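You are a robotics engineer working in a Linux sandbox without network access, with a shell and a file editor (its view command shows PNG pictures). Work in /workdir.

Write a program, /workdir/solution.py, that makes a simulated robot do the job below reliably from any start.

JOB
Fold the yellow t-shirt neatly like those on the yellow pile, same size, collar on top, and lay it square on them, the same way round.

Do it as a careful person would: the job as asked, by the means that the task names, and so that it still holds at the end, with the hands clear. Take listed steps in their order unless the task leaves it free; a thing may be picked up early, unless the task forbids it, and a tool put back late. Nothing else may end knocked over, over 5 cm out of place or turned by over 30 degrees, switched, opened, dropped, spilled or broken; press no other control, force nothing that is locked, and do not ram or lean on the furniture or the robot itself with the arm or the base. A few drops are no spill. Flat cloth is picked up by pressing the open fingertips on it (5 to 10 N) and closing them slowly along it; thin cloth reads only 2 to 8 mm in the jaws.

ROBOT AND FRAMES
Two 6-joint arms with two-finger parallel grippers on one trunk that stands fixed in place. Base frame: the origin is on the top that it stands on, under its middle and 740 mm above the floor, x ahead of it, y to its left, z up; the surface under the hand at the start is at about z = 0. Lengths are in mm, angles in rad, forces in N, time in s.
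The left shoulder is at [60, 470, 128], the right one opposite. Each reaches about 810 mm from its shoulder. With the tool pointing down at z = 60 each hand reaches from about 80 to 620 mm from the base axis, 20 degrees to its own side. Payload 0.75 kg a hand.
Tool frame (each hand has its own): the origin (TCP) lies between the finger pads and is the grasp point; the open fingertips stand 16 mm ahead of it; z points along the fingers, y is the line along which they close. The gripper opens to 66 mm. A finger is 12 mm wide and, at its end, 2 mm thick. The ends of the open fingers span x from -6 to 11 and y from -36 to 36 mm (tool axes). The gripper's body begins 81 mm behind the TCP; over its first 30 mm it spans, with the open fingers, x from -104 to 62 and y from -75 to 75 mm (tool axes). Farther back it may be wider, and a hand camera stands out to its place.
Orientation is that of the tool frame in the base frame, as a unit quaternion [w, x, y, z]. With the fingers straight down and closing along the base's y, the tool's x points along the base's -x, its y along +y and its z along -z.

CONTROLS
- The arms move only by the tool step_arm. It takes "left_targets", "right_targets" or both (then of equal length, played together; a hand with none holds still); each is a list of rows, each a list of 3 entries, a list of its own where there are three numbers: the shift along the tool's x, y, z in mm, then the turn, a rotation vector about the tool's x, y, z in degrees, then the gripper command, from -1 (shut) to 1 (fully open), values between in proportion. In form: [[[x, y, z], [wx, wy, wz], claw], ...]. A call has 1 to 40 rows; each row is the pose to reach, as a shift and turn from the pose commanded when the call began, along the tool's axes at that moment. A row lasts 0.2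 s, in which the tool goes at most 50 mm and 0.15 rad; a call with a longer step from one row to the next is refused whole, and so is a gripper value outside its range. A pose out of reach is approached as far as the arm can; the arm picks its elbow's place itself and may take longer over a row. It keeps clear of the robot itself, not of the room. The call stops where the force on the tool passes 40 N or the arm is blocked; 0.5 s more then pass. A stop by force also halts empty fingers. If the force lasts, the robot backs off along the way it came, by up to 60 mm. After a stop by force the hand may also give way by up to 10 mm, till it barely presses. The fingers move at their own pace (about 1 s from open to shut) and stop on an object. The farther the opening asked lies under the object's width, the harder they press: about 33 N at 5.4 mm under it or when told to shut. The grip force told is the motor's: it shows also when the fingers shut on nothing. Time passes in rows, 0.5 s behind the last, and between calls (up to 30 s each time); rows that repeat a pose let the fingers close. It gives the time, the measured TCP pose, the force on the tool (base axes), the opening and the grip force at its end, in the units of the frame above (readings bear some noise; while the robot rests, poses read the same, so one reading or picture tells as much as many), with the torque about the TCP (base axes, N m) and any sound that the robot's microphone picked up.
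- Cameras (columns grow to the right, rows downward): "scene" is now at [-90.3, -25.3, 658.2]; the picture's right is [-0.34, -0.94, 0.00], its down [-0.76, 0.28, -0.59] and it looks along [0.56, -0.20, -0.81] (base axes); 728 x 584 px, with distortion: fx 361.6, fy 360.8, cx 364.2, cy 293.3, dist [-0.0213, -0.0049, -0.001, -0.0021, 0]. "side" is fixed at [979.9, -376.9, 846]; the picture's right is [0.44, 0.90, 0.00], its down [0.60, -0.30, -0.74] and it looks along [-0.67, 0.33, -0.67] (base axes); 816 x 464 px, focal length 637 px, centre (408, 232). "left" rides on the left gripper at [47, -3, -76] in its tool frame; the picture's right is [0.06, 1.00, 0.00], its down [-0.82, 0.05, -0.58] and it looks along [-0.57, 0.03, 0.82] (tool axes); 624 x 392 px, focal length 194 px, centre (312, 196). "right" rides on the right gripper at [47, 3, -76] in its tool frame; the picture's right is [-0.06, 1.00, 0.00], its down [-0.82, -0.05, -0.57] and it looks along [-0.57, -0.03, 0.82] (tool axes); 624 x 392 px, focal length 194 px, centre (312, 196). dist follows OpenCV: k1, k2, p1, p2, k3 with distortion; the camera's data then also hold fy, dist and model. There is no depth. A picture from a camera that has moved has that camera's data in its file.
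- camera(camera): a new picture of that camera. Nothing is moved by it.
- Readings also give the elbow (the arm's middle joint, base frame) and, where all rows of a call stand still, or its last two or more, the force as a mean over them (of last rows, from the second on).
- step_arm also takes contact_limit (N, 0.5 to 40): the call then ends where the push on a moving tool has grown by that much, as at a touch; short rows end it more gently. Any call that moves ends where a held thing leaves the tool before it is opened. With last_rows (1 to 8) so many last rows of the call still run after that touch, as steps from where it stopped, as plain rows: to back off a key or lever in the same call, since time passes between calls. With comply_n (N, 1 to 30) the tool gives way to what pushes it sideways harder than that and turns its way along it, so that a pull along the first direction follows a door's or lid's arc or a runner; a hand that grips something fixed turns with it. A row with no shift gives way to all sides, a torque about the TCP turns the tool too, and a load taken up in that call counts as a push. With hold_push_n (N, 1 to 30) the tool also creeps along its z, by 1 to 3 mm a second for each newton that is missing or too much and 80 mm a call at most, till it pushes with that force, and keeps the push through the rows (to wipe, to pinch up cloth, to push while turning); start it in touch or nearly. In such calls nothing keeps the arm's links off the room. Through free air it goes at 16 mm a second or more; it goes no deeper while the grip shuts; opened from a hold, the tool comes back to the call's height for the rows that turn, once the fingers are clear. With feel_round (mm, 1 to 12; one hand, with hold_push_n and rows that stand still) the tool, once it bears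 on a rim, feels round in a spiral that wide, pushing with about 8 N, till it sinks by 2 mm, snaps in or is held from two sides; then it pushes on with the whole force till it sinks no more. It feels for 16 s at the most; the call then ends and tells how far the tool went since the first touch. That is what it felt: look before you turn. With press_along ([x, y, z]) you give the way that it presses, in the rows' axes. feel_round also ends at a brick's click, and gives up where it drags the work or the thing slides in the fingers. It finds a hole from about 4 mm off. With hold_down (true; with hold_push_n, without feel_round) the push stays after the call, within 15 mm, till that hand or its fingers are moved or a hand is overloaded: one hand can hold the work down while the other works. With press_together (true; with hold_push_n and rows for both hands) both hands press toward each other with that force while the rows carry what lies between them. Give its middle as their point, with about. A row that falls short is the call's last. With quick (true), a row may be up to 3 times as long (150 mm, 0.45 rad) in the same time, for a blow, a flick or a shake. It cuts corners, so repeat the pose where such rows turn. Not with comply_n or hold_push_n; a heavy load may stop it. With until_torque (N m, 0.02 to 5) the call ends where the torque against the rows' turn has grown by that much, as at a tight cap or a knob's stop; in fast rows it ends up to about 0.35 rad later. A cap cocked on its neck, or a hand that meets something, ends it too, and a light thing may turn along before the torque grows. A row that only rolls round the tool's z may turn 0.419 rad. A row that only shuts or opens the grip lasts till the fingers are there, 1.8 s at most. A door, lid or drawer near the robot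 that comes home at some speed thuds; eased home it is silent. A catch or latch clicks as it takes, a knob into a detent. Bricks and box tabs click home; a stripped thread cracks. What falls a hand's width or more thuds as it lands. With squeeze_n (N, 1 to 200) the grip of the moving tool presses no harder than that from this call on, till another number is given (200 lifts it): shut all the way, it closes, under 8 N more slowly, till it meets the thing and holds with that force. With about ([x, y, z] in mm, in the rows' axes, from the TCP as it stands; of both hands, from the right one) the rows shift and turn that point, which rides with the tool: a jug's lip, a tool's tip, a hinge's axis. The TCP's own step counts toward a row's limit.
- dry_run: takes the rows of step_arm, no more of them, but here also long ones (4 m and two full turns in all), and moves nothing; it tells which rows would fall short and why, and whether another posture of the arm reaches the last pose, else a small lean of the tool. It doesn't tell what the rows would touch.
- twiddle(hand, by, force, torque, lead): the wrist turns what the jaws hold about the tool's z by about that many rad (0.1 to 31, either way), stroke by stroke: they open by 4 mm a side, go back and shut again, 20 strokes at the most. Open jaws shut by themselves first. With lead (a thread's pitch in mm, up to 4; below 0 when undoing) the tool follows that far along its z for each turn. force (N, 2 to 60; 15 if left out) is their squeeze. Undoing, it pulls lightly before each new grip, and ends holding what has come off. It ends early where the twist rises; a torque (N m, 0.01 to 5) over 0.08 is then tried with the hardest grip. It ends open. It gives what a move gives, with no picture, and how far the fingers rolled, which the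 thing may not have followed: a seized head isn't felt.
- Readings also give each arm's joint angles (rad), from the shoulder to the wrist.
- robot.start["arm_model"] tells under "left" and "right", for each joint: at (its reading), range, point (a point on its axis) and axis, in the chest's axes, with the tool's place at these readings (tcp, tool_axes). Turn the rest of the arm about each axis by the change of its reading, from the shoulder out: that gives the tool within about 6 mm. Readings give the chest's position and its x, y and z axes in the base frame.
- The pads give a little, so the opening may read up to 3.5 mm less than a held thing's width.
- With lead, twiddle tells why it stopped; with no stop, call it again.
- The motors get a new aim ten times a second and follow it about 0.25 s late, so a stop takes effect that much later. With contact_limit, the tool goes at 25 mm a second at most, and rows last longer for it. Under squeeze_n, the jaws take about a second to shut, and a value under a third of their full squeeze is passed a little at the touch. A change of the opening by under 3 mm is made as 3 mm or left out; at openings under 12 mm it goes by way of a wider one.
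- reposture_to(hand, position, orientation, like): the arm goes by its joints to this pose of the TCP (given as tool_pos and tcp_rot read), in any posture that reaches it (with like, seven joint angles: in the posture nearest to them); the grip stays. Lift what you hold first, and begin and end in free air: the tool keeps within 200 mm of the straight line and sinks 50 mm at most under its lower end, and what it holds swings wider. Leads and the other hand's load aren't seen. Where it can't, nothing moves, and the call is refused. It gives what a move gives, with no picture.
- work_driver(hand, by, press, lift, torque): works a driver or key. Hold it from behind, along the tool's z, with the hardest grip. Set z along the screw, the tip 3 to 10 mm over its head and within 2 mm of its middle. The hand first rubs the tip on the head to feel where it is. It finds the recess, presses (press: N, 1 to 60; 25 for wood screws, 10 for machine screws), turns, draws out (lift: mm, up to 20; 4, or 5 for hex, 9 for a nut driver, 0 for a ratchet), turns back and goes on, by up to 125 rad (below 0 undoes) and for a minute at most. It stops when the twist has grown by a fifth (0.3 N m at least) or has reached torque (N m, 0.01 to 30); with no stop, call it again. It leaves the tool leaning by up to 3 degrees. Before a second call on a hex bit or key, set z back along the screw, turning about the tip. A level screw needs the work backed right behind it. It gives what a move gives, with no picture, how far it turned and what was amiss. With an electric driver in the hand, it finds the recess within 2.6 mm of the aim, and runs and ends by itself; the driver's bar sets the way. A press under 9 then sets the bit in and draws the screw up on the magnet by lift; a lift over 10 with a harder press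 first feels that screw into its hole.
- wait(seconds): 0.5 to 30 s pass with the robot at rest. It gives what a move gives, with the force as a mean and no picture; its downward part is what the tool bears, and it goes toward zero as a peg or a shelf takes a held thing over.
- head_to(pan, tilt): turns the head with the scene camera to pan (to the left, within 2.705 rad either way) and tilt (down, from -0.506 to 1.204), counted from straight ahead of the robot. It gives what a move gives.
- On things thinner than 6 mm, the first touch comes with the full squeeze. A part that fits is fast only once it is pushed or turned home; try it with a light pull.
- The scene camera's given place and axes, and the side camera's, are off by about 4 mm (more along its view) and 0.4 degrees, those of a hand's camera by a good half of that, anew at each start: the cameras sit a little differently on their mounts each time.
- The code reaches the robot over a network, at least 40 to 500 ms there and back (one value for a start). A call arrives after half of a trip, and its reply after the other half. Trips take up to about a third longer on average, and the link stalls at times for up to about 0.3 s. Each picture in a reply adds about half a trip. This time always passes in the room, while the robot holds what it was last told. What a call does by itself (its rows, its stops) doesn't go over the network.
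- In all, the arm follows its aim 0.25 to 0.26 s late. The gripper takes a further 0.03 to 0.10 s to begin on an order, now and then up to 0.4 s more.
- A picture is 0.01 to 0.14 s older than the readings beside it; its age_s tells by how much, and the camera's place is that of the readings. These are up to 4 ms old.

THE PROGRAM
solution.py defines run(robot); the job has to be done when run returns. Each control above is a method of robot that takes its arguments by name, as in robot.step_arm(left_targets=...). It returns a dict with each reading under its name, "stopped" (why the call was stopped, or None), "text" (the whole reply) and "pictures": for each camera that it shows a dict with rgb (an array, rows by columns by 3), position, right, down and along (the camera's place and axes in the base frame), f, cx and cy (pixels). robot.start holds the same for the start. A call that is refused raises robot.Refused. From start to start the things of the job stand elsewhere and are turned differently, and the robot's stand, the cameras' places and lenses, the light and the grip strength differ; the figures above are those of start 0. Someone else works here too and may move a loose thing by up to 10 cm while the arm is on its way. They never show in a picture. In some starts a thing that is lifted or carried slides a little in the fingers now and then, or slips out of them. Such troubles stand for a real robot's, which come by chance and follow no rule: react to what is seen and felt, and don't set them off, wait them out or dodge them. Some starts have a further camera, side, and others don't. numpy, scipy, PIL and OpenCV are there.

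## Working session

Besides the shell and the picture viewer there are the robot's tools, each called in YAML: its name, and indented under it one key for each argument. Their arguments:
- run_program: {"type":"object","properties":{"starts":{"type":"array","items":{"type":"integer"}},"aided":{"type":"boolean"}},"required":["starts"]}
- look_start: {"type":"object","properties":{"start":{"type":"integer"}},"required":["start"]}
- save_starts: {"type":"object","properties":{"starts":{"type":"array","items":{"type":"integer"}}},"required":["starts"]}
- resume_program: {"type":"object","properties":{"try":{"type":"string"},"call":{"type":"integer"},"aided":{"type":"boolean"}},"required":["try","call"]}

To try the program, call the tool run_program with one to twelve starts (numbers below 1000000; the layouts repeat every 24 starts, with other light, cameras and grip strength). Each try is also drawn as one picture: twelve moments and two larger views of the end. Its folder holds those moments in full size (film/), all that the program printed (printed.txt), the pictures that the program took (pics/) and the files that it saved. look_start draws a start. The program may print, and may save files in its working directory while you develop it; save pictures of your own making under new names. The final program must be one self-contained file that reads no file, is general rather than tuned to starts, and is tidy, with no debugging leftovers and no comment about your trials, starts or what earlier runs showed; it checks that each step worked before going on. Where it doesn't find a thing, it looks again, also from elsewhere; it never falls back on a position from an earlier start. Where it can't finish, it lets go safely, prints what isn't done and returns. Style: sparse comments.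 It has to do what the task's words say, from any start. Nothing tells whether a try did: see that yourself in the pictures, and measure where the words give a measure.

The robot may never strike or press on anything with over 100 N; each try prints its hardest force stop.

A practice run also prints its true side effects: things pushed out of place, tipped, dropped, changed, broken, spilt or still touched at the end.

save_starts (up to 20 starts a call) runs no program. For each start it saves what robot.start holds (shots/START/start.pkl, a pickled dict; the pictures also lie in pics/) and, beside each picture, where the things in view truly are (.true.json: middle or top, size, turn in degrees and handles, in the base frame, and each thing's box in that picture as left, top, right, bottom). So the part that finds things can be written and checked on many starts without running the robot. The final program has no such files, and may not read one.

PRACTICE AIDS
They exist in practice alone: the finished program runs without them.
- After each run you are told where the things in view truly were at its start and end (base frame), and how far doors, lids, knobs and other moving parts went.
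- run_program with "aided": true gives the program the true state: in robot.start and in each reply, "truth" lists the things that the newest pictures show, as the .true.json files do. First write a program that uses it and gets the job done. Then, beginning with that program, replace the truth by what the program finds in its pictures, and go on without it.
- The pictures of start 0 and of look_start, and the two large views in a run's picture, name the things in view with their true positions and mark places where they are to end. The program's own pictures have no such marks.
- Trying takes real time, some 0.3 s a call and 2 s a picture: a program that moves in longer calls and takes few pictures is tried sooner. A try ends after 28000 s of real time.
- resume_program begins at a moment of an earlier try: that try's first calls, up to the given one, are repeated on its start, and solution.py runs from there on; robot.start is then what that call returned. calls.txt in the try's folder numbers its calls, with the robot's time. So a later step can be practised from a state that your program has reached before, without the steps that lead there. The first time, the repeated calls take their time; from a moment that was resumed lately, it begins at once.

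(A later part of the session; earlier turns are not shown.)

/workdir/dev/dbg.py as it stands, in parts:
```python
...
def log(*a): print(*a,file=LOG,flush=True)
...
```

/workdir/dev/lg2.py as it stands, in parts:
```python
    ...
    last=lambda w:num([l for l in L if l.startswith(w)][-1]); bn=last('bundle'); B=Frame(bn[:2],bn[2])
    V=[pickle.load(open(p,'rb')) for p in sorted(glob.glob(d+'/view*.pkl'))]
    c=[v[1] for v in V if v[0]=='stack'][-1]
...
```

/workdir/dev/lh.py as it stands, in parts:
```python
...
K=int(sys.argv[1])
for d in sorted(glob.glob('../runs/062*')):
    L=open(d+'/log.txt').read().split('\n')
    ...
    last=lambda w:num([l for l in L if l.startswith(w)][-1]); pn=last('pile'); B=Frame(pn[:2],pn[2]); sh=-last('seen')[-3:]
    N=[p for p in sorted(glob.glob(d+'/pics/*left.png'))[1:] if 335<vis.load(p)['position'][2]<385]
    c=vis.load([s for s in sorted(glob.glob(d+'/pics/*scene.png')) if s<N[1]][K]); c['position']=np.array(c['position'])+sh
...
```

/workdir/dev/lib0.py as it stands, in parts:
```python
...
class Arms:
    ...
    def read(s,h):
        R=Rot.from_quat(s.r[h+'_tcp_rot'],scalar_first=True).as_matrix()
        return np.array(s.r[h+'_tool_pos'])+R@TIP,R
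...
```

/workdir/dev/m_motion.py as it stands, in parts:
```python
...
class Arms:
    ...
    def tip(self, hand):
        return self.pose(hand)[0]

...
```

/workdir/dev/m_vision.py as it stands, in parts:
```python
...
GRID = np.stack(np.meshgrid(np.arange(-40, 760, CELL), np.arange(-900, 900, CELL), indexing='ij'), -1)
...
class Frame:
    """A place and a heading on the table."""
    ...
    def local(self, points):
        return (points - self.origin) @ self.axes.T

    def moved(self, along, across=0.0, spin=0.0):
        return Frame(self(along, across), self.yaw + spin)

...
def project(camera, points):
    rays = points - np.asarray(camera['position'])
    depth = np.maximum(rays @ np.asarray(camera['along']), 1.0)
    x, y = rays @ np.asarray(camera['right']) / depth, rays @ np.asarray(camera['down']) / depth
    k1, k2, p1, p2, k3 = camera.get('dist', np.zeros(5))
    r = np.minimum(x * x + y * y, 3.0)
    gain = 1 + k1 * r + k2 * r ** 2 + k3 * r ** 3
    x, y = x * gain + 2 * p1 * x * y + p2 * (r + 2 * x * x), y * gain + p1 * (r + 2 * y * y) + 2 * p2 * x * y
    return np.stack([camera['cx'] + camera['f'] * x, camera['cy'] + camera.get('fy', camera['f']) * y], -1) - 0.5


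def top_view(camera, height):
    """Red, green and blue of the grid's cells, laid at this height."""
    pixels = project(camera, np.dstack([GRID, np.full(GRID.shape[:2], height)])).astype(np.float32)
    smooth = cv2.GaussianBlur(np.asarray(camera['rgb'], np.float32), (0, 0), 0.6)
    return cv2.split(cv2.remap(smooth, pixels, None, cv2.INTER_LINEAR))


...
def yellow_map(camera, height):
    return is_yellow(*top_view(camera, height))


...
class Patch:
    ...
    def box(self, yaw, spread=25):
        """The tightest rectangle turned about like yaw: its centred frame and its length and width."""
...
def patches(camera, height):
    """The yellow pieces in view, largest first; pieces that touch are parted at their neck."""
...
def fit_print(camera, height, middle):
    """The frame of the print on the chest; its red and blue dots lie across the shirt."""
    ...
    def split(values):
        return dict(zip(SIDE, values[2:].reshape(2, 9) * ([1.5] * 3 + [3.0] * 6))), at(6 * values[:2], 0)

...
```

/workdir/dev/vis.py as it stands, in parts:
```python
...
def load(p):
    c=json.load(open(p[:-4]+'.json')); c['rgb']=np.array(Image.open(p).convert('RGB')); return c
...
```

View /workdir/tmp/a.png

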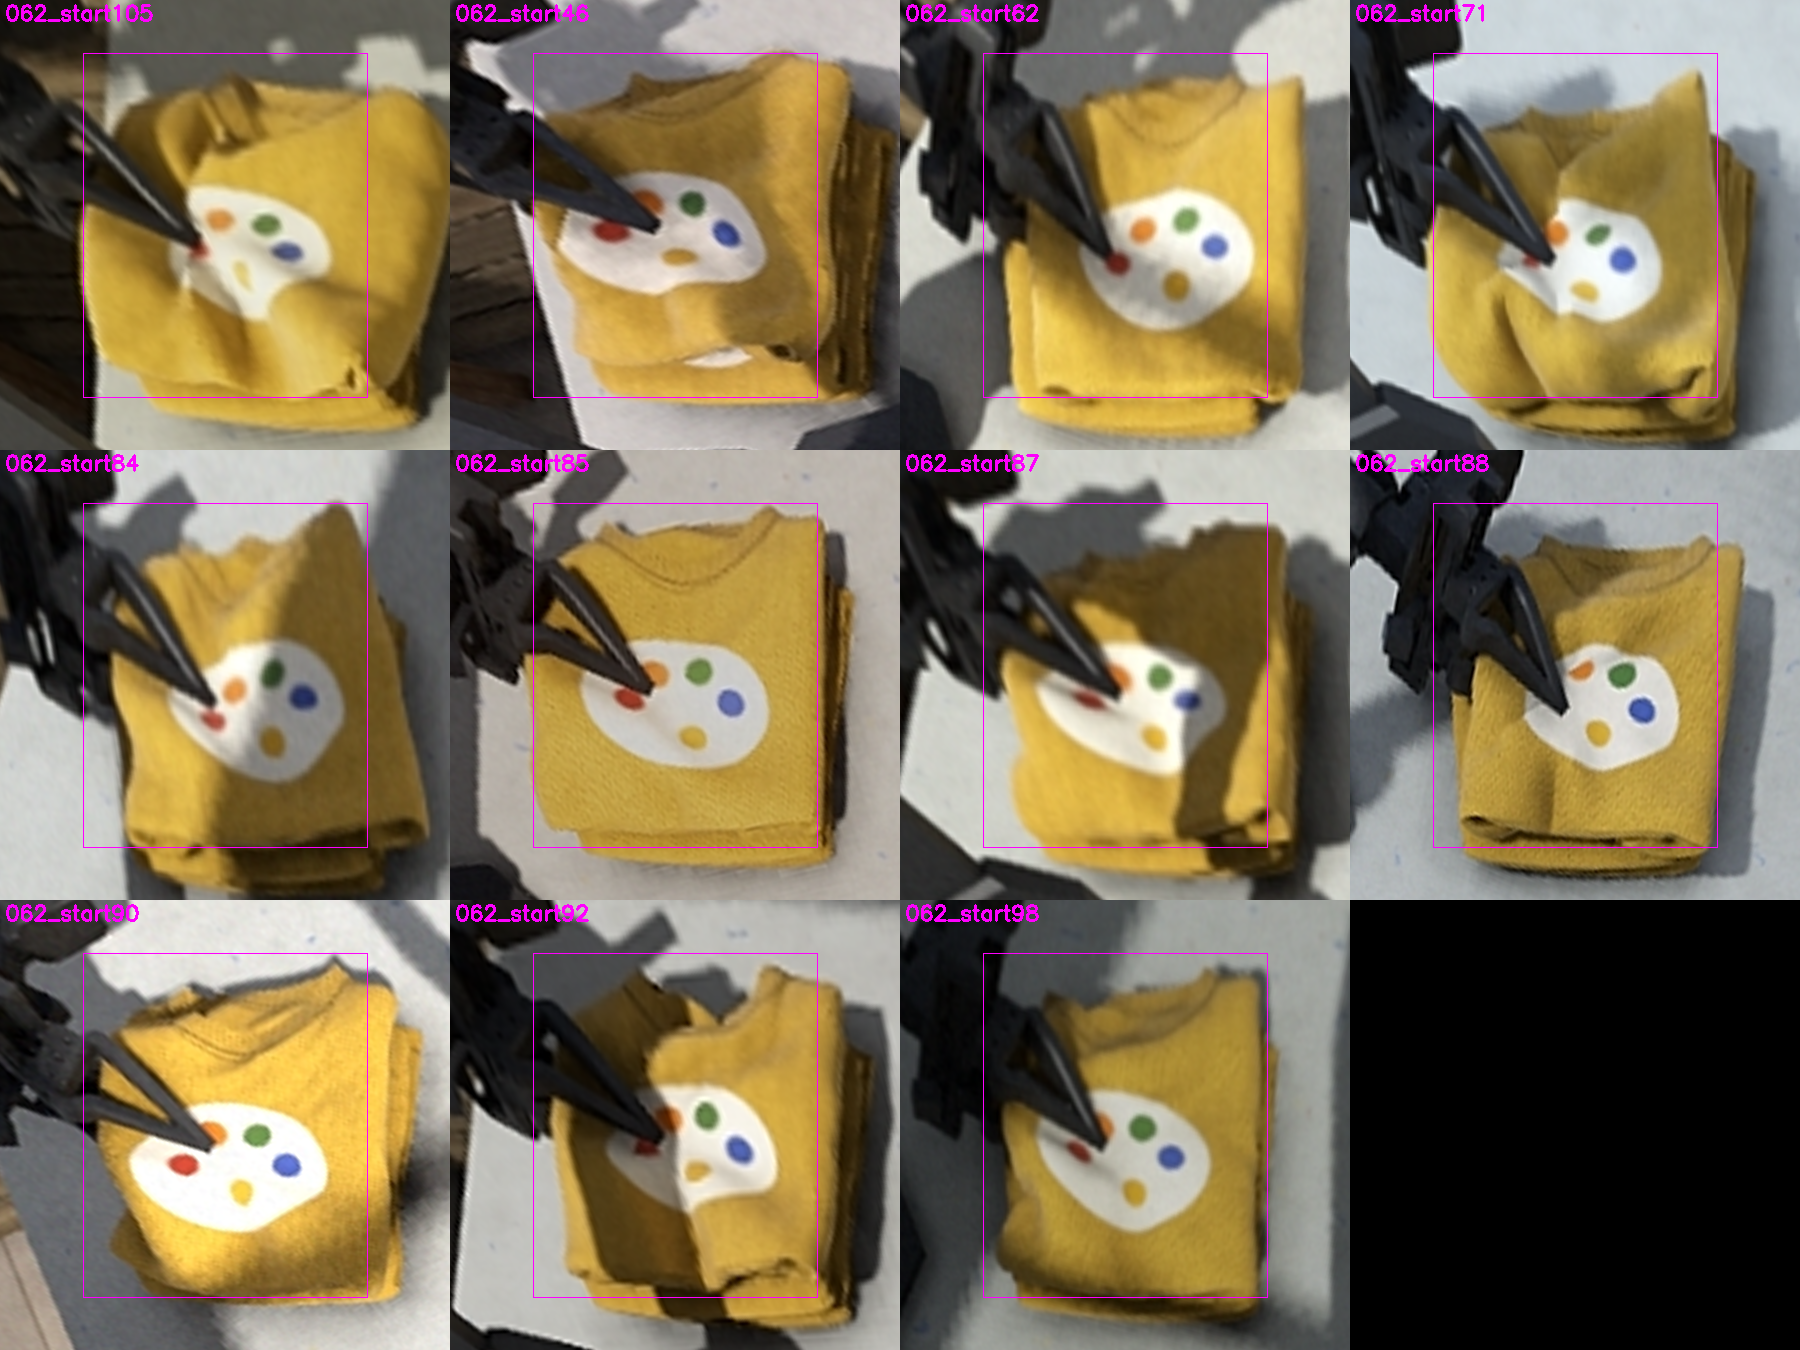

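```bash
cd /workdir/dev; for s in 92 85; do grep -A16 '^clamp' ../runs/062_start$s/log.txt | cut -c1-170; echo; done
cat > li.py <<'E'
import sys,glob,pickle,re
exec(open('m_motion.py').read()+open('m_vision.py').read()+open('m_task.py').read())
np.set_printoptions(precision=0,suppress=True,linewidth=200)
num=lambda l:np.array(re.findall(r'-?\d+\.?\d*',l),float)
R=[]
for d in sorted(sum([glob.glob(f'../runs/{a}*') for a in sys.argv[1:]],[])):
    L=open(d+'/log.txt').read().split('\n')
    if not any(l.startswith('RESULT') for l in L): continue
    last=lambda w:num([l for l in L if l.startswith(w)][-1]); bn,pn,cl,tb=map(last,('bundle','pile','clamp','table'))
    G=Frame(pn[:2],pn[2])
    T=lambda k:[num(l) for l in L[:k] if l.strip().startswith('T [')][-1]
    sm=[i for i,l in enumerate(L) if l.startswith('smooth')][-10:]; ly=[i for i,l in enumerate(L) if l.startswith('lay')]
    t=T(sm[0]); h=T(ly[-1]); tip=num(L[ly[-2]].split('|')[1]); H=Frame(tip[:2]+tip[3:5],pn[2])
    res=num([l for l in L if l.startswith('RESULT')][0])
    dt=num(L[ly[-1]])[0]-num(L[ly[-2]])[0]; dt0=num(L[ly[-2]])[0]-num(L[ly[-3]])[0]
    R.append((pn[1],f"{d[8:]:13} pile {pn[:3]} dt {dt0:.1f} {dt:.1f} hang c {H.local(h[15:17])} {h[18]-tip[2]-tip[5]:.0f} neck {H.local(h[12:14])} {h[14]-tip[2]-tip[5]:.0f} e {tip[3:6]} | land top {t[17]:.0f} cz {t[18]:.0f} c {G.local(t[15:17])} neck {G.local(t[12:14])} e {num(L[ly[-1]].split('|')[1])[3:6]} tb {tb[0]:.0f} res {res[:3]}"))
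for r in sorted(R): print(r[1])
E
python3 li.py 049 056 062; python3 lh.py -2
```

```text
clamp [-4.7 12.7]
lay t164.4 w1481 | l [321 -80 186] e[ 0  0 -6] F[ 6 -7 -4] op 7.8 30 
      T [[335, -16, 158], [367, -32, 128], [349, -50, 192], [334, -77, 128], [361, -5, 130], [321, -80, 239]] 158.0
approach t169.2 w1576 | l [305 371 186] e[ 2 -1 -1] F[13 -4  0] op 7.6 29 
      T [[352, 429, 177], [372, 411, 133], [348, 383, 197], [322, 386, 127], [398, 425, 147], [310, 373, 244]] 158.0
lay t173.9 w1665 | l [288 493  56] e[1 0 1] F[-9 -7  4] op 7.6 29 
      T [[347, 527, 43], [366, 447, 50], [332, 502, 62], [316, 446, 43], [382, 475, 43], [294, 465, 90]] 58.0
smooth t175.6 w1693 | l [287 496  71] e[ 3 -2 -1] F[ 0 -2 -8] op 44.2 0 
      T [[348, 529, 43], [366, 447, 49], [333, 508, 62], [317, 447, 43], [385, 476, 44], [293, 467, 88]] 59.0
smooth t177.1 w1709 | l [276 523  71] e[ 3 -1  1] F[-7 -8  3] op 44.2 0 
      T [[348, 529, 43], [366, 447, 49], [333, 508, 62], [317, 447, 43], [385, 476, 43], [293, 467, 85]] 58.0
smooth t178.5 w1725 | l [232 528  71] e[ 2 -3 -1] F[ 8  8 -7] op 44.2 0 
      T [[347, 528, 43], [364, 452, 52], [322, 514, 59], [315, 449, 43], [394, 485, 48], [285, 467, 83]] 57.0
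smooth t180.0 w1741 | l [282 534  71] e[ 2 -1 -1] F[-9 -7  4] op 44.2 0 
      T [[347, 528, 43], [366, 449, 51], [326, 512, 61], [315, 449, 43], [395, 483, 43], [288, 467, 83]] 57.0
smooth t181.8 w1767 | l [353 536  71] e[ 1 -2  0] F[-11  -6   1] op 44.2 0 
      T [[367, 512, 43], [367, 447, 50], [341, 508, 62], [316, 448, 43], [399, 476, 43], [297, 469, 81]] 57.0

clamp [-5.4 13.5]
lay t151.1 w1481 | l [ 325 -183  193] e[-1  0 -2] F[  8 -13  -3] op 8.4 31 
      T [[324, -141, 137], [369, -134, 117], [332, -160, 195], [345, -188, 121], [387, -103, 132], [320, -182, 234]] 158.0
approach t154.7 w1566 | l [242 152 193] e[ 1 -3  1] F[ 12 -14   2] op 7.9 29 
      T [[294, 194, 178], [335, 162, 144], [266, 149, 210], [267, 166, 127], [356, 168, 169], [249, 155, 263]] 170.0
lay t159.5 w1689 | l [246 277  61] e[0 0 2] F[ 4 -1  4] op 7.9 29 
      T [[301, 304, 43], [338, 227, 52], [271, 290, 70], [268, 228, 42], [363, 250, 46], [250, 257, 100]] 60.0
smooth t161.0 w1714 | l [246 282  76] e[-3 -1  1] F[-1 -2 -9] op 43.6 0 
smooth t162.4 w1729 | l [239 310  76] e[ 1 -1  1] F[11 -2 -7] op 43.6 0 
      T [[302, 304, 43], [338, 226, 51], [272, 291, 70], [268, 229, 42], [362, 249, 45], [250, 258, 96]] 59.0
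smooth t163.8 w1746 | l [197 322  76] e[ 0 -2  2] F[11  0 -6] op 43.6 0 
      T [[302, 304, 43], [338, 227, 52], [269, 292, 68], [268, 229, 42], [361, 252, 46], [247, 258, 93]] 58.0
smooth t165.2 w1763 | l [247 320  76] e[-2 -1  0] F[-10   0   2] op 43.6 0 
      T [[302, 304, 43], [338, 227, 51], [271, 292, 68], [268, 229, 42], [361, 251, 45], [248, 258, 89]] 58.0
smooth t167.0 w1782 | l [317 309  76] e[-2 -2  1] F[-12   0   2] op 43.6 0 
      T [[306, 303, 43], [338, 226, 51], [278, 290, 69], [268, 229, 42], [363, 246, 43], [253, 258, 84]] 57.0
smooth t168.4 w1804 | l [317 309  61] e[-1 -2  3] F[-4  1  3] op 4.8 33 
Traceback (most recent call last):
  File "/workdir/dev/li.py", line 15, in <module>
    dt=num(L[ly[-1]])[0]-num(L[ly[-2]])[0]; dt0=num(L[ly[-2]])[0]-num(L[ly[-3]])[0]
                                                                        ~~^^^^
IndexError: list index out of range
```

```bash
cd /workdir/dev; sed -i "s/l.startswith('lay')\]/l.startswith(('lay','approach'))]/" li.py; python3 li.py 049 056 062
```

```text
056_start73   pile [250. 242.  14.] dt 3.9 4.9 hang c [5. 7.] -19 neck [121.  22.] -23 e [ 1. -1.  1.] | land top 96 cz 59 c [-9. -1.] neck [107.   1.] e [ 0. -1.  3.] tb -0 res [2. 5. 0.]
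049_start49   pile [248. 243.  14.] dt 3.9 4.9 hang c [3. 9.] -32 neck [96. 46.] -40 e [ 1. -2.  1.] | land top 95 cz 57 c [-10. -15.] neck [103.  -9.] e [-1. -1.  3.] tb -1 res [  0. -11.   1.]
062_start98   pile [216. 248.  24.] dt 4.9 5.3 hang c [-4.  4.] -24 neck [102.  29.] -31 e [ 3.  2. -1.] | land top 98 cz 59 c [-14.  -2.] neck [99.  0.] e [ 0. -1.  2.] tb 5 res [-2.  4. -2.]
049_start50   pile [214. 249.  23.] dt 3.7 5.0 hang c [1. 6.] -46 neck [101.  32.] -48 e [-1. -1.  1.] | land top 89 cz 55 c [-14. -27.] neck [104. -19.] e [ 0. -1.  3.] tb 2 res [ -6. -19.   4.]
056_start74   pile [215. 253.  23.] dt 5.9 6.0 hang c [4. 8.] -25 neck [117.  21.] -42 e [ 2. -1.  1.] | land top 99 cz 60 c [-10.  -4.] neck [106. -14.] e [ 0. -2.  2.] tb 4 res [ 4. 12. -5.]
056_start78   pile [252. 254. -19.] dt 3.9 5.0 hang c [1. 4.] -26 neck [85. 46.] -44 e [ 1. -1.  0.] | land top 93 cz 59 c [-9. -9.] neck [104. -14.] e [0. 0. 2.] tb -0 res [ 5. -1. -3.]
049_start51   pile [217. 256.  -8.] dt 4.1 4.8 hang c [3. 3.] -23 neck [100.  35.] -24 e [0. 2. 1.] | land top 97 cz 59 c [-11.  -6.] neck [106.  -1.] e [-1.  0.  2.] tb 1 res [ 6.  4. -2.]
049_start52   pile [289. 256.  -9.] dt 4.6 5.0 hang c [1. 5.] -22 neck [112.  14.] -28 e [ 3. -1.  2.] | land top 94 cz 60 c [-9. -6.] neck [108.  -2.] e [ 1. -1.  3.] tb 1 res [-4.  0.  1.]
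056_start76   pile [285. 257.  -9.] dt 4.8 5.0 hang c [3. 1.] -26 neck [104.  37.] -32 e [2. 2. 0.] | land top 90 cz 58 c [-7. -6.] neck [105.  -0.] e [ 1. -1.  2.] tb 1 res [3. 7. 2.]
056_start75   pile [216. 258.  -8.] dt 5.1 5.1 hang c [6. 1.] -19 neck [97. 39.] -37 e [2. 0. 2.] | land top 94 cz 59 c [-5. -5.] neck [105. -13.] e [ 0. -1.  2.] tb 1 res [ 5.  7. -7.]
049_start54   pile [248. 260. -19.] dt 4.7 4.9 hang c [8. 7.] -24 neck [126.   4.] -27 e [ 1. -2.  2.] | land top 100 cz 60 c [-4. -4.] neck [110.  -7.] e [ 0. -1.  3.] tb 2 res [ 3.  6. -4.]
062_start88   pile [248. 262.  33.] dt 3.7 4.5 hang c [14.  4.] -30 neck [117.  29.] -54 e [ 2. -1.  0.] | land top 94 cz 59 c [-11. -16.] neck [103. -35.] e [ 0. -2.  4.] tb 3 res [-7. -4. -4.]
062_start85   pile [258. 265.  -5.] dt 3.6 4.8 hang c [5. 6.] -24 neck [111.  28.] -25 e [ 1. -3.  1.] | land top 100 cz 60 c [-7. -9.] neck [106.  -7.] e [0. 0. 2.] tb 3 res [5. 6. 2.]
056_start77   pile [225. 266.  26.] dt 4.4 4.8 hang c [8. 9.] -26 neck [111.  39.] -32 e [1. 0. 1.] | land top 94 cz 59 c [-9. -4.] neck [103.  -1.] e [ 1. -2.  3.] tb 3 res [ 0.  8. -2.]
049_start53   pile [225. 268.  26.] dt 5.7 5.9 hang c [11. 10.] -33 neck [122.  33.] -44 e [ 1. -1.  1.] | land top 95 cz 57 c [-8. -4.] neck [111. -10.] e [ 0. -2.  3.] tb 3 res [ 1.  1. -2.]
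056_start79   pile [243. 300. -11.] dt 4.3 4.9 hang c [10.  9.] -23 neck [105.  35.] -41 e [ 1. -1. -1.] | land top 93 cz 58 c [  5. -12.] neck [123. -10.] e [ 0. -1.  2.] tb -2 res [ 2. -3.  1.]
049_start55   pile [242. 301. -10.] dt 4.1 4.6 hang c [5. 6.] -30 neck [103.  34.] -38 e [2. 1. 1.] | land top 94 cz 58 c [  3. -16.] neck [113. -14.] e [ 0. -2.  2.] tb 1 res [-6. -8.  1.]
062_start90   pile [282. 325. -22.] dt 3.1 4.4 hang c [2. 7.] -27 neck [98. 29.] -35 e [ 0. -1. -1.] | land top 96 cz 58 c [-10. -12.] neck [101.  -6.] e [ 1. -1.  3.] tb 0 res [-13.  -8.   6.]
049_start48   pile [353. 330.   3.] dt 4.2 4.7 hang c [-1.  7.] -27 neck [104.  28.] -35 e [ 1. -2.  0.] | land top 89 cz 57 c [-10. -11.] neck [104. -10.] e [ 1. -2.  2.] tb 0 res [-1. -3.  0.]
056_start72   pile [354. 335.   3.] dt 3.6 4.6 hang c [1. 5.] -23 neck [94. 43.] -32 e [1. 0. 0.] | land top 93 cz 58 c [-8. -7.] neck [103.  -6.] e [ 1. -1.  2.] tb 2 res [ 3. 10. -2.]
062_start62   pile [292. 337.  28.] dt 3.7 4.6 hang c [13.  2.] -44 neck [116.  27.] -42 e [0. 0. 2.] | land top 87 cz 56 c [-10. -35.] neck [109. -26.] e [ 0. -2.  3.] tb 1 res [ -4. -17.   4.]
049_start56   pile [330. 400.  26.] dt 5.0 5.5 hang c [8. 8.] -32 neck [121.  26.] -38 e [0. 1. 0.] | land top 88 cz 57 c [-12.  -6.] neck [104. -13.] e [ 0. -2.  1.] tb 2 res [-6.  3.  1.]
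056_start80   pile [330. 407.  26.] dt 3.9 4.5 hang c [9. 5.] -39 neck [125.  -5.] -51 e [-1.  1.  0.] | land top 86 cz 56 c [-10. -23.] neck [108. -29.] e [ 0. -2.  1.] tb 2 res [-0. -6.  3.]
056_start83   pile [326. 434.   8.] dt 4.9 5.1 hang c [6. 4.] -17 neck [95. 48.] -26 e [-1. -2. -2.] | land top 92 cz 59 c [-9. -7.] neck [104.  -9.] e [-2. -3.  0.] tb 4 res [ 1.  8. -4.]
062_start84   pile [352. 479.  18.] dt 4.8 4.7 hang c [11.  6.] -35 neck [115.  25.] -40 e [-1. -1.  1.] | land top 85 cz 55 c [ -7. -22.] neck [107. -14.] e [ 0. -2. -1.] tb 2 res [ 3. -8. 10.]
062_start92   pile [301. 484.   5.] dt 4.8 4.7 hang c [3. 3.] -27 neck [96. 47.] -38 e [ 2. -1. -1.] | land top 90 cz 58 c [ -9. -18.] neck [ 80. -16.] e [1. 0. 1.] tb -2 res [ 3. -7. -1.]
062_start46   pile [299. 516. -16.] dt 5.5 5.0 hang c [7. 1.] -23 neck [100.  34.] -35 e [ 2. -2. -1.] | land top 92 cz 58 c [  3. -11.] neck [110.  -8.] e [1. 0. 0.] tb 3 res [ 4.  6. -2.]
062_start71   pile [291. 518.  23.] dt 5.4 5.1 hang c [-0.  7.] -26 neck [105.  35.] -46 e [ 1. -1.  0.] | land top 98 cz 59 c [-20.  -9.] neck [ 99. -14.] e [ 0. -2.  0.] tb 5 res [-10.  -2.   4.]
062_start87   pile [289. 521.  11.] dt 5.2 4.8 hang c [3. 4.] -24 neck [100.  29.] -38 e [ 2. -1.  0.] | land top 91 cz 56 c [ -8. -13.] neck [102.  -8.] e [ 2. -1.  0.] tb 0 res [ 1. -5.  6.]
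049_start57   pile [349. 578.   1.] dt 5.5 5.2 hang c [1. 9.] -31 neck [97. 42.] -38 e [ 0.  0. -1.] | land top 99 cz 57 c [ -9. -14.] neck [108. -18.] e [ 2. -1. -2.] tb -2 res [-2. -7. -1.]
056_start81   pile [346. 580.   2.] dt 6.1 4.9 hang c [-3.  1.] -23 neck [88. 34.] -36 e [-1. -1.  0.] | land top 92 cz 57 c [-15. -15.] neck [ 95. -19.] e [ 1. -1. -2.] tb -1 res [-3.  4.  0.]
062_start105  pile [347. 584.   1.] dt 6.7 6.0 hang c [1. 2.] -38 neck [84. 41.] -69 e [-1.  2. -1.] | land top 90 cz 56 c [-11. -29.] neck [102. -43.] e [ 2.  0. -2.] tb 0 res [ -1. -16.  -4.]
049_start58   pile [375. 593.   4.] dt 5.6 4.7 hang c [10.  9.] -24 neck [121.  21.] -32 e [ 1. -2.  3.] | land top 99 cz 58 c [ -6. -12.] neck [108. -21.] e [ 1. -3. -1.] tb 0 res [ 7. -2. -2.]
056_start82   pile [378. 598.   4.] dt 5.5 5.0 hang c [10.  4.] -28 neck [103.  28.] -37 e [ 2. -2. -1.] | land top 90 cz 56 c [ -4. -20.] neck [109. -18.] e [ 1. -3. -2.] tb 1 res [10.  7.  4.]
```

```bash
cd /workdir/dev; cat > lj.py <<'E'
import sys,glob,pickle,re
exec(open('m_motion.py').read()+open('m_vision.py').read()+open('m_task.py').read())
import vis
np.set_printoptions(precision=1,suppress=True,linewidth=200)
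num=lambda l:np.array(re.findall(r'-?\d+\.?\d*',l),float)
X=[];Y=[]
def feats(c,B,m):
    cells=ndimage.binary_fill_holes(yellow_map(c,14)); P=B.local(GRID[cells]); P=P[(abs(P)<[150,130]).all(1)]
    def ext(sel,k,sg):
        q=P[sel]; return sg*np.sort(sg*q[:,k])[-40:].mean()
    n=(P[:,0]>-90)&(P[:,0]<-50); f=(P[:,0]>40)&(P[:,0]<80)
    near=np.linalg.norm(GRID-m,axis=2)<55; r,g,b=(ch[near]+8 for ch in top_view(c,24)); D=[]
    for score in (b-np.maximum(r,g))/b,(g-np.maximum(r,b))/g:
        close=np.linalg.norm(GRID[near]-GRID[near][score.argmax()],axis=1)<14
        D+=list(B.local(np.average(GRID[near][close],0,np.maximum(score[close]-.5*score.max(),1e-9))))
    return np.array([ext(n,1,1),ext(n,1,-1),ext(f,1,-1),ext(abs(P[:,1]-40)<20,0,-1),ext(abs(P[:,1]+50)<20,0,-1),ext(abs(P[:,1]+50)<20,0,1),ext(abs(P[:,1]+5)<20,0,1),*D])
for d in sorted(glob.glob('../runs/062*')+glob.glob('../runs/063*')):
    L=open(d+'/log.txt').read().split('\n')
    if not any(l.startswith('RESULT') for l in L): continue
    last=lambda w:num([l for l in L if l.startswith(w)][-1]); bn,pn,cl,tb,pu=map(last,('bundle','pile','clamp','table','pushed')); B=Frame(bn[:2],bn[2])
    V=[pickle.load(open(p,'rb')) for p in sorted(glob.glob(d+'/view*.pkl'))]
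    k=max(i for i,v in enumerate(V) if v[0]=='stack'); c0=[v[1] for v in V[:k] if v[0]=='look'][-1]; m=B(*bn[5:7])
    x=feats(V[k][1],B,m)-feats(c0,B,m)
    N=[p for p in sorted(glob.glob(d+'/pics/*left.png'))[1:] if 335<vis.load(p)['position'][2]<385]; a,b=vis.load(N[0]),vis.load(N[1])
    p=min([p for p in patches(a,39) if p.motif is not None],key=lambda p:np.linalg.norm(p.motif-a['position'][:2])); F=fit_print(a,39,p.motif).moved(44)
    P,ps=min(patches(a,30),key=lambda p:np.linalg.norm(p.middle-F.origin)).box(F.yaw)
    q=min(patches(b,54),key=lambda p:np.linalg.norm(p.middle-F.origin)); Bx,s=q.box(F.yaw); M=fit_print(b,54,q.motif)
    G=Frame(pn[:2],pn[2]); yaw=(Bx.yaw-P.yaw+M.yaw-F.yaw)/2; res=num([l for l in L if l.startswith('RESULT')][0]); v=res[1]
    T=lambda k:[num(l) for l in L[:k] if l.strip().startswith('T [')][-1]
    ly=[i for i,l in enumerate(L) if l.startswith(('lay','approach'))]; h=T(ly[-1]); tip=num(L[ly[-2]].split('|')[1])
    Y.append([h[18]-tip[2]-tip[5],res[0],v,yaw,v-1.745*yaw,v+1.745*yaw]); X.append([*x,(x[0]+x[1])/2,*pu,tb[0]]); print(d[8:],np.array(X[-1]),np.array(Y[-1]))
X=np.array(X);Y=np.array(Y); names='nl nr fr ul ur ufr ufc bu bv gu gv nmid mu mv myaw table'.split(); print(names,X.mean(0),X.std(0),Y.mean(0),Y.std(0),sep='\n')
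for j,n in enumerate('hang u v yaw near far'.split()):
    print(n,dict(zip(names,(100*np.array([np.corrcoef(Y[:,j],c)[0,1] for c in X.T])).round().astype(int).tolist())))
    S=[]
    for _ in range(2):
        def fit(S):
            A=np.c_[X[:,S],np.ones(len(X))]; w=np.linalg.lstsq(A,Y[:,j],rcond=None)[0]; H=np.diag(A@np.linalg.pinv(A)); return np.sqrt(np.mean(((Y[:,j]-A@w)/(1-H))**2)),w
        S.append(min((k for k in range(X.shape[1]) if k not in S),key=lambda k:fit(S+[k])[0])); e,w=fit(S); print('   ',[names[k] for k in S],round(e,1),w.round(2).tolist())
E
python3 lj.py
```

```text
062_start105 [-16.1  -1.   -0.7   1.2   1.5  -1.1  -3.3   3.3  -1.2   4.   -1.6  -8.5   0.2  -1.7   0.2   0.4] [-38.   -1.3 -15.8  -3.5  -9.8 -21.8]
062_start46 [-13.3   3.5   1.1  -1.9   2.9  -3.  -14.2   0.4   5.1   0.5   3.5  -4.9  -0.4   1.6   0.    2.8] [-23.    3.7   6.3  -2.4  10.4   2.2]
062_start62 [-18.3  -3.4  -1.7  -4.7  -2.6  -0.6  -5.5   3.8 -10.2   4.9 -15.4 -10.9  -3.1  -3.6   0.9   0.7] [-44.   -4.1 -17.4   4.4 -25.1  -9.7]
062_start71 [-13.7  -0.3  -0.2  -8.5   0.3  -4.  -11.7   0.4  -0.4   2.   -2.9  -7.   -4.8  -1.2   1.6   4.8] [-26.   -9.9  -1.9   3.7  -8.3   4.5]
062_start84 [-16.7  -2.3  -0.9  -7.1  -1.4  -3.8  -8.5  -1.6  -4.2   4.2 -10.2  -9.5  -4.1  -2.3   1.    1.7] [-35.    2.7  -7.5  10.3 -25.5  10.5]
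062_start85 [-11.2   0.   -1.    1.    1.5  -2.8  -6.2   3.2   0.5   5.6  -2.5  -5.6  -0.1  -1.2  -0.    2.7] [-24.    4.6   5.5   0.2   5.2   5.8]
062_start87 [-11.7  -0.7   0.1  -3.8  -1.   -5.6  -6.7   1.8  -1.1   2.8  -1.1  -6.2  -3.3  -1.4   0.8   0.4] [-24.    0.9  -5.3   5.8 -15.4   4.8]
062_start88 [-13.7   0.6  -1.9   2.6   0.   -1.5 -11.3   3.1  -4.6   6.6 -11.7  -6.6   0.8  -1.8  -1.3   3.2] [-30.   -6.7  -4.3  -3.9   2.5 -11.1]
062_start90 [-11.6   0.9  -0.1  -1.8   0.6  -2.2  -3.6   3.9   1.9   3.6   1.8  -5.4  -2.1  -0.4   0.2   0.2] [-27.  -13.3  -8.5   6.2 -19.4   2.4]
062_start92 [-11.8   1.9  -1.2  -0.8   1.5  -2.7  -6.    1.7   2.6   2.8   1.6  -5.    0.   -0.4  -0.7  -1.7] [-27.    3.4  -6.8  -1.4  -4.4  -9.2]
062_start98 [-7.9  3.9  1.  -2.1  0.8 -5.2 -7.5  3.4  4.1  5.4  3.4 -2.  -1.4  1.6 -0.4  5.3] [-24.   -2.4   4.5  -1.2   6.6   2.4]
['nl', 'nr', 'fr', 'ul', 'ur', 'ufr', 'ufc', 'bu', 'bv', 'gu', 'gv', 'nmid', 'mu', 'mv', 'myaw', 'table']
[-13.3   0.3  -0.5  -2.3   0.4  -3.   -7.7   2.1  -0.7   3.9  -3.2  -6.5  -1.7  -1.    0.2   1.9]
[2.8 2.1 0.9 3.3 1.5 1.5 3.3 1.7 4.2 1.7 6.1 2.3 1.8 1.5 0.8 2. ]
[-29.3  -2.   -4.7   1.7  -7.6  -1.8]
[ 6.5  5.7  7.6  4.4 12.2  9.3]
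hang {'nl': 86, 'nr': 76, 'fr': 61, 'ul': 11, 'ur': 59, 'ufr': -67, 'ufc': -38, 'bu': -13, 'bv': 82, 'gu': -32, 'gv': 74, 'nmid': 86, 'mu': 14, 'mv': 76, 'myaw': -24, 'table': 33}
    ['bv'] 4.5 [1.28, -28.38]
    ['bv', 'ufr'] 4.1 [1.01, -1.57, -33.22]
u {'nl': 1, 'nr': 8, 'fr': 5, 'ul': 16, 'ur': 24, 'ufr': -20, 'ufc': -9, 'bu': -36, 'bv': 17, 'gu': -12, 'gv': 12, 'nmid': 5, 'mu': 29, 'mv': 13, 'myaw': -14, 'table': -19}
    ['ufr'] 6.3 [-0.73, -4.2]
    ['ufr', 'bu'] 6.4 [-0.22, -1.11, -0.32]
v {'nl': 71, 'nr': 72, 'fr': 57, 'ul': 10, 'ur': 57, 'ufr': -57, 'ufc': -59, 'bu': -21, 'bv': 68, 'gu': -15, 'gv': 52, 'nmid': 75, 'mu': 18, 'mv': 74, 'myaw': -24, 'table': 62}
    ['mv'] 5.8 [3.77, -0.95]
    ['mv', 'table'] 5.4 [3.03, 1.57, -4.6]
yaw {'nl': -27, 'nr': -56, 'fr': -2, 'ul': -75, 'ur': -67, 'ufr': -29, 'ufc': 18, 'bu': -40, 'bv': -34, 'gu': -12, 'gv': -28, 'nmid': -41, 'mu': -85, 'mv': -40, 'myaw': 72, 'table': -16}
    ['mu'] 3.1 [-2.06, -1.77]
    ['mu', 'table'] 2.8 [-2.17, -0.65, -0.74]
near {'nl': 61, 'nr': 80, 'fr': 37, 'ul': 54, 'ur': 78, 'ufr': -16, 'ufc': -48, 'bu': 12, 'bv': 64, 'gu': -2, 'gv': 50, 'nmid': 73, 'mu': 66, 'mv': 71, 'myaw': -61, 'table': 49}
    ['nr'] 8.2 [4.61, -8.81]
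    ['nr', 'mu'] 8.0 [3.64, 2.36, -4.61]
far {'nl': 35, 'nr': 12, 'fr': 45, 'ul': -55, 'ur': -9, 'ufr': -71, 'ufc': -33, 'bu': -50, 'bv': 27, 'gu': -23, 'gv': 19, 'nmid': 27, 'mu': -56, 'mv': 26, 'myaw': 41, 'table': 37}
    ['ufr'] 8.0 [-4.33, -14.55]
    ['ufr', 'mu'] 7.8 [-3.5, -1.63, -14.81]
```

```bash
cd /workdir/dev; cat fz.py; python3 - <<'E'
import cv2,numpy as np,glob
ims=[]
for s in (98,105,84,46):
    f=cv2.imread(f'../runs/062_start{s}/film.png'); a=f[600:1000,70:570]
    h=cv2.imread(sorted(glob.glob(f'../runs/062_start{s}/pics/*left.png'))[-1])[0:260,180:440]
    ims.append(np.hstack([a,cv2.resize(h,(400,400),interpolation=cv2.INTER_CUBIC)]))
cv2.imwrite('../tmp/a.png',np.vstack([np.hstack(ims[:2]),np.hstack(ims[2:])]))
E
ls ../runs/062_start98/film; grep -A40 '^clamp' ../runs/062_start98/log.txt | cut -c1-150
```

```text
# fz.py cam index RUN.. : crop around the pile in the index-th (from the end) picture of that camera
import sys,glob,re
from vis import *
ims=[];W=470
for d in sorted(sum([glob.glob(f'../runs/{a}*') for a in sys.argv[3:]],[])):
    x,y=map(float,re.findall(r'-?\d+\.?\d*',[l for l in open(d+'/log.txt') if l.startswith('pile')][-1])[:2]); z=60;r=float(__import__("os").environ.get("R",190))
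    c=load(sorted(glob.glob(d+f'/pics/*{sys.argv[1]}.png'))[int(sys.argv[2])])
    p=project(c,[x,y,z]); k=c['f']*r/(np.array([x,y,z])-c['position']).dot(c['along']); s=W/2/k
    im=cv2.warpAffine(c['rgb'],np.array([[s,0,W/2-s*p[0]],[0,s,W*.45-s*p[1]]]),(W,int(W*.9)),flags=cv2.INTER_CUBIC)
    cv2.putText(im,d[8:],(5,im.shape[0]-8),0,.7,(255,0,255),2); ims.append(im)
sheet(ims,4,'/workdir/tmp/a.png')
00_0s.png
01_23s.png
02_40s.png
03_60s.png
04_75s.png
05_104s.png
06_121s.png
07_141s.png
08_162s.png
09_180s.png
10_197s.png
11_230s.png
clamp [-5.  14.5]
lay t195.7 w1780 | l [ 328 -208  192] e[-2 -1 -7] F[ 1 -2 -6] op 10.4 21 
      T [[349, -177, 128], [358, -157, 122], [327, -188, 182], [334, -217, 124], [348, -141, 111], [319, -211, 218]] 155.0
approach t200.6 w1858 | l [254 145 192] e[ 3  2 -1] F[ 10 -12   2] op 9.9 20 
      T [[280, 198, 155], [310, 208, 146], [270, 156, 203], [245, 166, 109], [338, 215, 160], [252, 149, 252]] 167.0
lay t205.9 w1940 | l [199 254  63] e[ 0 -1  2] F[ 3 -2  6] op 9.8 20 
      T [[251, 282, 43], [294, 268, 43], [209, 274, 68], [227, 203, 43], [306, 288, 44], [204, 240, 98]] 59.0
smooth t208.1 w1967 | l [199 253  78] e[ 2 -1  0] F[ -2   0 -10] op 43.7 1 
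      T [[253, 279, 43], [295, 268, 43], [213, 276, 72], [227, 203, 43], [308, 286, 43], [206, 239, 102]] 61.0
smooth t209.7 w1981 | l [180 275  78] e[ 3 -2  3] F[-10  -3   3] op 43.7 0 
      T [[253, 279, 43], [295, 268, 43], [210, 279, 68], [227, 203, 43], [308, 286, 43], [205, 240, 100]] 60.0
smooth t211.4 w1997 | l [184 289  78] e[ 2 -2  3] F[-10  -3   2] op 43.7 0 
smooth t213.1 w2004 | l [182 287  78] e[ 2 -2  2] F[-2  2  2] op 43.7 0 
smooth t215.2 w2027 | l [249 312  78] e[-2 -1  3] F[ 9  3 -8] op 43.7 0 
smooth t216.9 w2043 | l [249 312  63] e[ 0 -2  3] F[3 2 6] op 4.2 24 
      T [[254, 279, 43], [295, 268, 43], [212, 277, 65], [227, 203, 43], [313, 284, 43], [206, 240, 97]] 59.0
smooth t218.6 w2060 | l [240 330  63] e[ 0 -3  1] F[-3 -3 -1] op 4.2 25 
      T [[255, 281, 43], [294, 272, 43], [208, 289, 62], [227, 205, 43], [311, 295, 50], [204, 247, 95]] 58.0
smooth t220.3 w2075 | l [240 330  78] e[ 2 -2  1] F[ -2  -2 -10] op 43.9 0 
      T [[255, 281, 43], [294, 272, 43], [208, 287, 63], [227, 205, 43], [312, 294, 45], [204, 246, 96]] 58.0
smooth t222.3 w2080 | l [240 406  78] e[ 1 -2  0] F[-8 -6  4] op 43.9 0 
smooth t224.2 w2082 | l [240 397 170] e[-1  0 -1] F[ 1  0 -8] op 43.9 0 
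from_above t226.9 w2085 | l [210 245 259] e[-4  2  5] F[ 6 -4  6] op 66.0 0 
RESULT [-2.4  4.5] -2.1 8 [208.8 166.2] 184
park t229.9 w2089 | l [290 300 290] e[-2  1  0] F[-1  0 -5] op 36.0 0 
```

View /workdir/tmp/a.png

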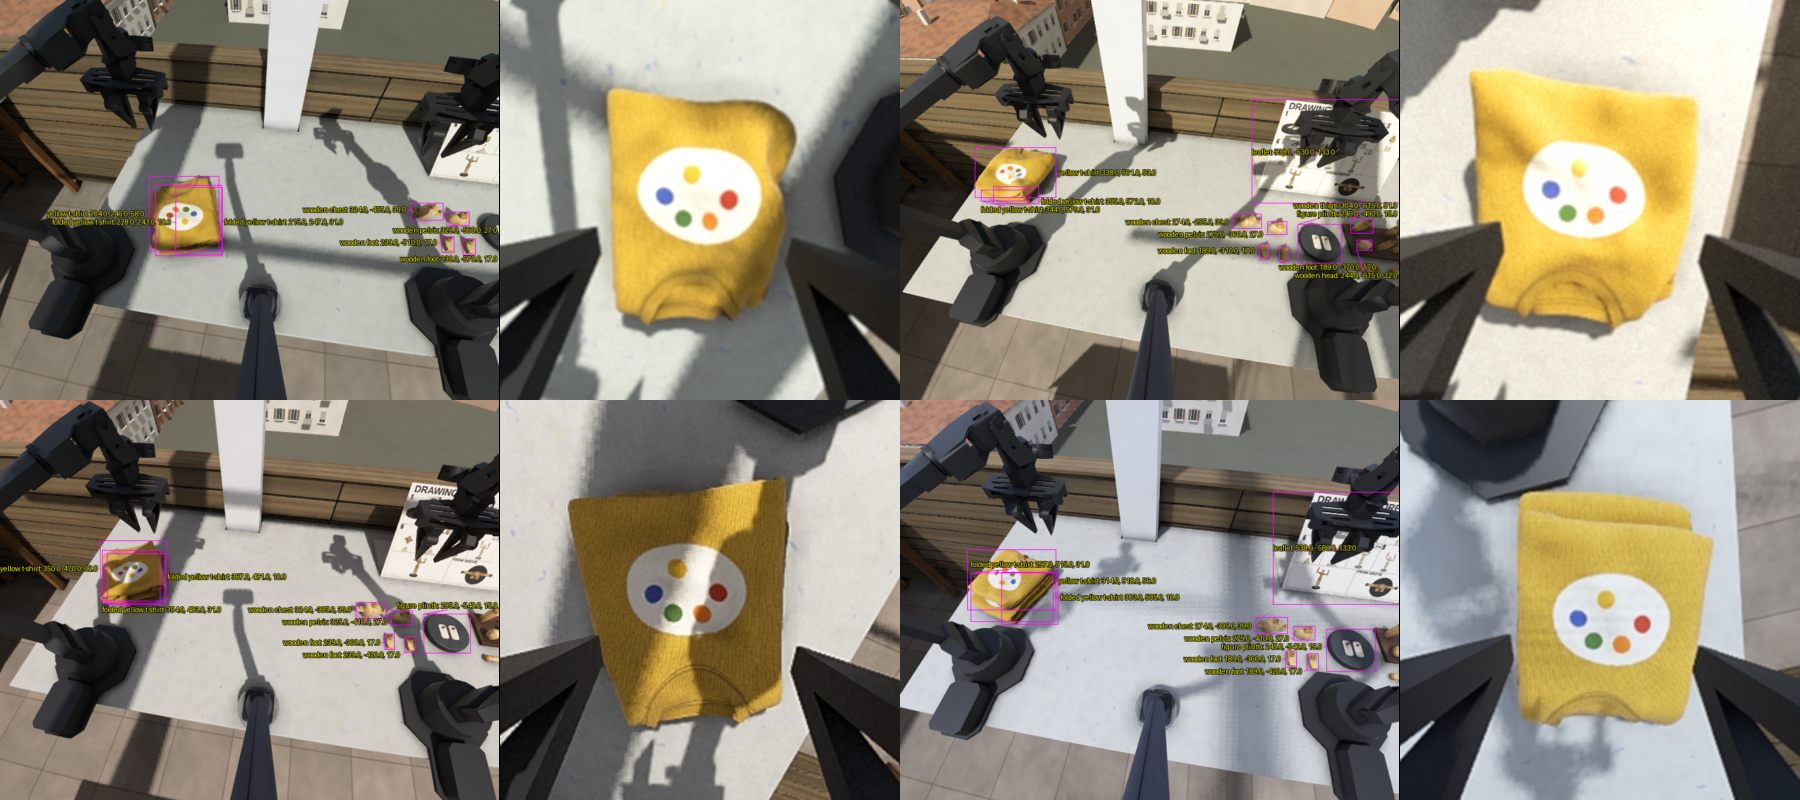

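```bash
cd /workdir/dev; cat > lk.py <<'E'
import sys,glob,pickle,re
exec(open('m_motion.py').read()+open('m_vision.py').read()+open('m_task.py').read())
np.set_printoptions(precision=0,suppress=True,linewidth=200)
num=lambda l:np.array(re.findall(r'-?\d+\.?\d*',l),float)
R=[]
for d in sorted(sum([glob.glob(f'../runs/{a}*') for a in sys.argv[1:]],[])):
    L=open(d+'/log.txt').read().split('\n')
    if not any(l.startswith('RESULT') for l in L): continue
    last=lambda w:num([l for l in L if l.startswith(w)][-1]); bn,pn,cl,tb=map(last,('bundle','pile','clamp','table'))
    G=Frame(pn[:2],pn[2])
    T=lambda k:[num(l) for l in L[:k] if l.strip().startswith('T [')][-1]
    sm=[i for i,l in enumerate(L) if l.startswith('smooth')][-10:]
    tip=num(L[sm[2]].split('|')[1]); b=max(i for i,l in enumerate(L) if l.startswith('bundle'))
    R.append((G.local(tip[:2])[0],f"{d[8:]:13} pile {pn[:3]} sweep {G.local(tip[:2])} clamp {cl} before {T(b)[17]+42:.0f} tops {np.array([T(i)[17] for i in sm+[len(L)]])} n{sum(l.startswith('RESULT') for l in L)-1}"))
for r in sorted(R): print(r[1])
E
python3 lk.py 049 056 062
```

```text
056_start80   pile [330. 407.  26.] sweep [-71.  55.] clamp [-13.  10.] before 79 tops [86. 88. 88. 85. 85. 85. 81. 85. 85. 85. 84.] n1
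062_start71   pile [291. 518.  23.] sweep [-70.  51.] clamp [-10.  10.] before 89 tops [ 98. 101.  99.  93.  93.  90.  87.  85.  85.  85.  82.] n1
049_start56   pile [330. 400.  26.] sweep [-68.  54.] clamp [-10.  20.] before 74 tops [88. 90. 86. 85. 83. 79. 78. 76. 76. 76. 76.] n0
062_start84   pile [352. 479.  18.] sweep [-68.  48.] clamp [-8. 11.] before 76 tops [85. 86. 86. 86. 86. 80. 77. 75. 75. 75. 71.] n2
062_start90   pile [282. 325. -22.] sweep [-67.  46.] clamp [-8. 12.] before 78 tops [ 96. 100. 100.  88.  88.  85.  83.  81.  81.  77.  78.] n1
056_start82   pile [378. 598.   4.] sweep [-67.  59.] clamp [-9. 10.] before 79 tops [90. 89. 89. 86. 86. 86. 80. 79. 77. 77. 76.] n2
062_start105  pile [347. 584.   1.] sweep [-67.  61.] clamp [-6. 14.] before 79 tops [90. 95. 95. 91. 91. 91. 84. 81. 82. 82. 81.] n2
049_start58   pile [375. 593.   4.] sweep [-66.  46.] clamp [-8. 12.] before 81 tops [ 99. 100. 100.  90.  90.  87.  87.  84.  85.  85.  84.] n1
049_start49   pile [248. 243.  14.] sweep [-65.  50.] clamp [-6. 16.] before 77 tops [95. 98. 98. 98. 98. 88. 87. 86. 86. 86. 84.] n1
062_start85   pile [258. 265.  -5.] sweep [-65.  52.] clamp [-5. 14.] before 77 tops [100. 100.  96.  93.  89.  84.  83.  80.  80.  80.  80.] n0
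049_start51   pile [217. 256.  -8.] sweep [-65.  48.] clamp [-6. 14.] before 80 tops [97. 99. 99. 94. 94. 88. 88. 83. 83. 83. 83.] n1
056_start81   pile [346. 580.   2.] sweep [-65.  55.] clamp [-6. 10.] before 74 tops [92. 92. 89. 83. 84. 86. 82. 79. 76. 76. 76.] n0
062_start92   pile [301. 484.   5.] sweep [-65.  50.] clamp [-5. 13.] before 78 tops [90. 88. 85. 83. 83. 81. 79. 76. 76. 76. 76.] n0
062_start87   pile [289. 521.  11.] sweep [-64.  49.] clamp [-5. 10.] before 74 tops [91. 93. 89. 86. 86. 79. 77. 76. 75. 75. 76.] n2
056_start83   pile [326. 434.   8.] sweep [-64.  45.] clamp [-6.  8.] before 79 tops [92. 93. 93. 87. 87. 85. 85. 86. 86. 86. 82.] n1
056_start73   pile [250. 242.  14.] sweep [-64.  53.] clamp [-6. 13.] before 76 tops [96. 96. 92. 86. 84. 90. 84. 79. 80. 80. 80.] n0
049_start54   pile [248. 260. -19.] sweep [-63.  50.] clamp [-4. 16.] before 74 tops [100. 103. 103.  89.  87.  86.  84.  79.  78.  78.  76.] n2
056_start72   pile [354. 335.   3.] sweep [-63.  50.] clamp [-5. 12.] before 78 tops [93. 93. 90. 82. 81. 83. 81. 78. 78. 78. 77.] n1
056_start76   pile [285. 257.  -9.] sweep [-62.  50.] clamp [-5. 14.] before 75 tops [90. 92. 89. 86. 82. 84. 81. 77. 77. 77. 77.] n0
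049_start52   pile [289. 256.  -9.] sweep [-62.  47.] clamp [-4. 13.] before 79 tops [94. 94. 94. 86. 86. 85. 85. 87. 87. 87. 87.] n0
049_start48   pile [353. 330.   3.] sweep [-62.  46.] clamp [-4. 12.] before 75 tops [89. 90. 90. 86. 86. 83. 82. 76. 76. 76. 76.] n0
049_start57   pile [349. 578.   1.] sweep [-62.  55.] clamp [-3. 20.] before 85 tops [ 99. 101.  92.  86.  87.  86.  83.  80.  76.  76.  76.] n1
056_start78   pile [252. 254. -19.] sweep [-61.  55.] clamp [-4. 15.] before 78 tops [93. 93. 89. 88. 89. 88. 88. 83. 83. 83. 83.] n0
056_start75   pile [216. 258.  -8.] sweep [-61.  48.] clamp [-7. 12.] before 80 tops [94. 97. 91. 86. 86. 82. 81. 82. 82. 82. 80.] n2
062_start62   pile [292. 337.  28.] sweep [-59.  50.] clamp [-12.  14.] before 79 tops [87. 87. 87. 87. 87. 84. 81. 80. 80. 80. 81.] n2
056_start79   pile [243. 300. -11.] sweep [-57.  49.] clamp [-7. 12.] before 83 tops [93. 95. 95. 88. 88. 82. 82. 80. 80. 80. 80.] n0
062_start46   pile [299. 516. -16.] sweep [-57.  50.] clamp [-6. 11.] before 74 tops [92. 91. 88. 82. 82. 88. 84. 83. 81. 81. 81.] n0
049_start55   pile [242. 301. -10.] sweep [-55.  45.] clamp [-5. 14.] before 72 tops [94. 99. 99. 88. 84. 80. 79. 75. 75. 75. 74.] n1
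062_start88   pile [248. 262.  33.] sweep [-23.  49.] clamp [-16.  13.] before 78 tops [94. 94. 89. 89. 89. 85. 81. 76. 76. 76. 76.] n1
049_start53   pile [225. 268.  26.] sweep [-17.  59.] clamp [-10.  22.] before 74 tops [95. 97. 97. 97. 97. 97. 92. 87. 87. 87. 87.] n0
049_start50   pile [214. 249.  23.] sweep [-16.  58.] clamp [-9. 21.] before 80 tops [89. 90. 90. 90. 90. 87. 84. 80. 80. 80. 78.] n2
056_start77   pile [225. 266.  26.] sweep [-15.  51.] clamp [-10.  13.] before 77 tops [94. 95. 95. 95. 95. 95. 91. 85. 84. 84. 84.] n0
056_start74   pile [215. 253.  23.] sweep [-13.  60.] clamp [-7. 14.] before 81 tops [99. 97. 92. 92. 92. 92. 87. 83. 83. 83. 84.] n1
062_start98   pile [216. 248.  24.] sweep [-12.  50.] clamp [-5. 14.] before 76 tops [ 98. 102. 100. 100. 100. 100.  97.  95.  96.  96.  96.] n0
```

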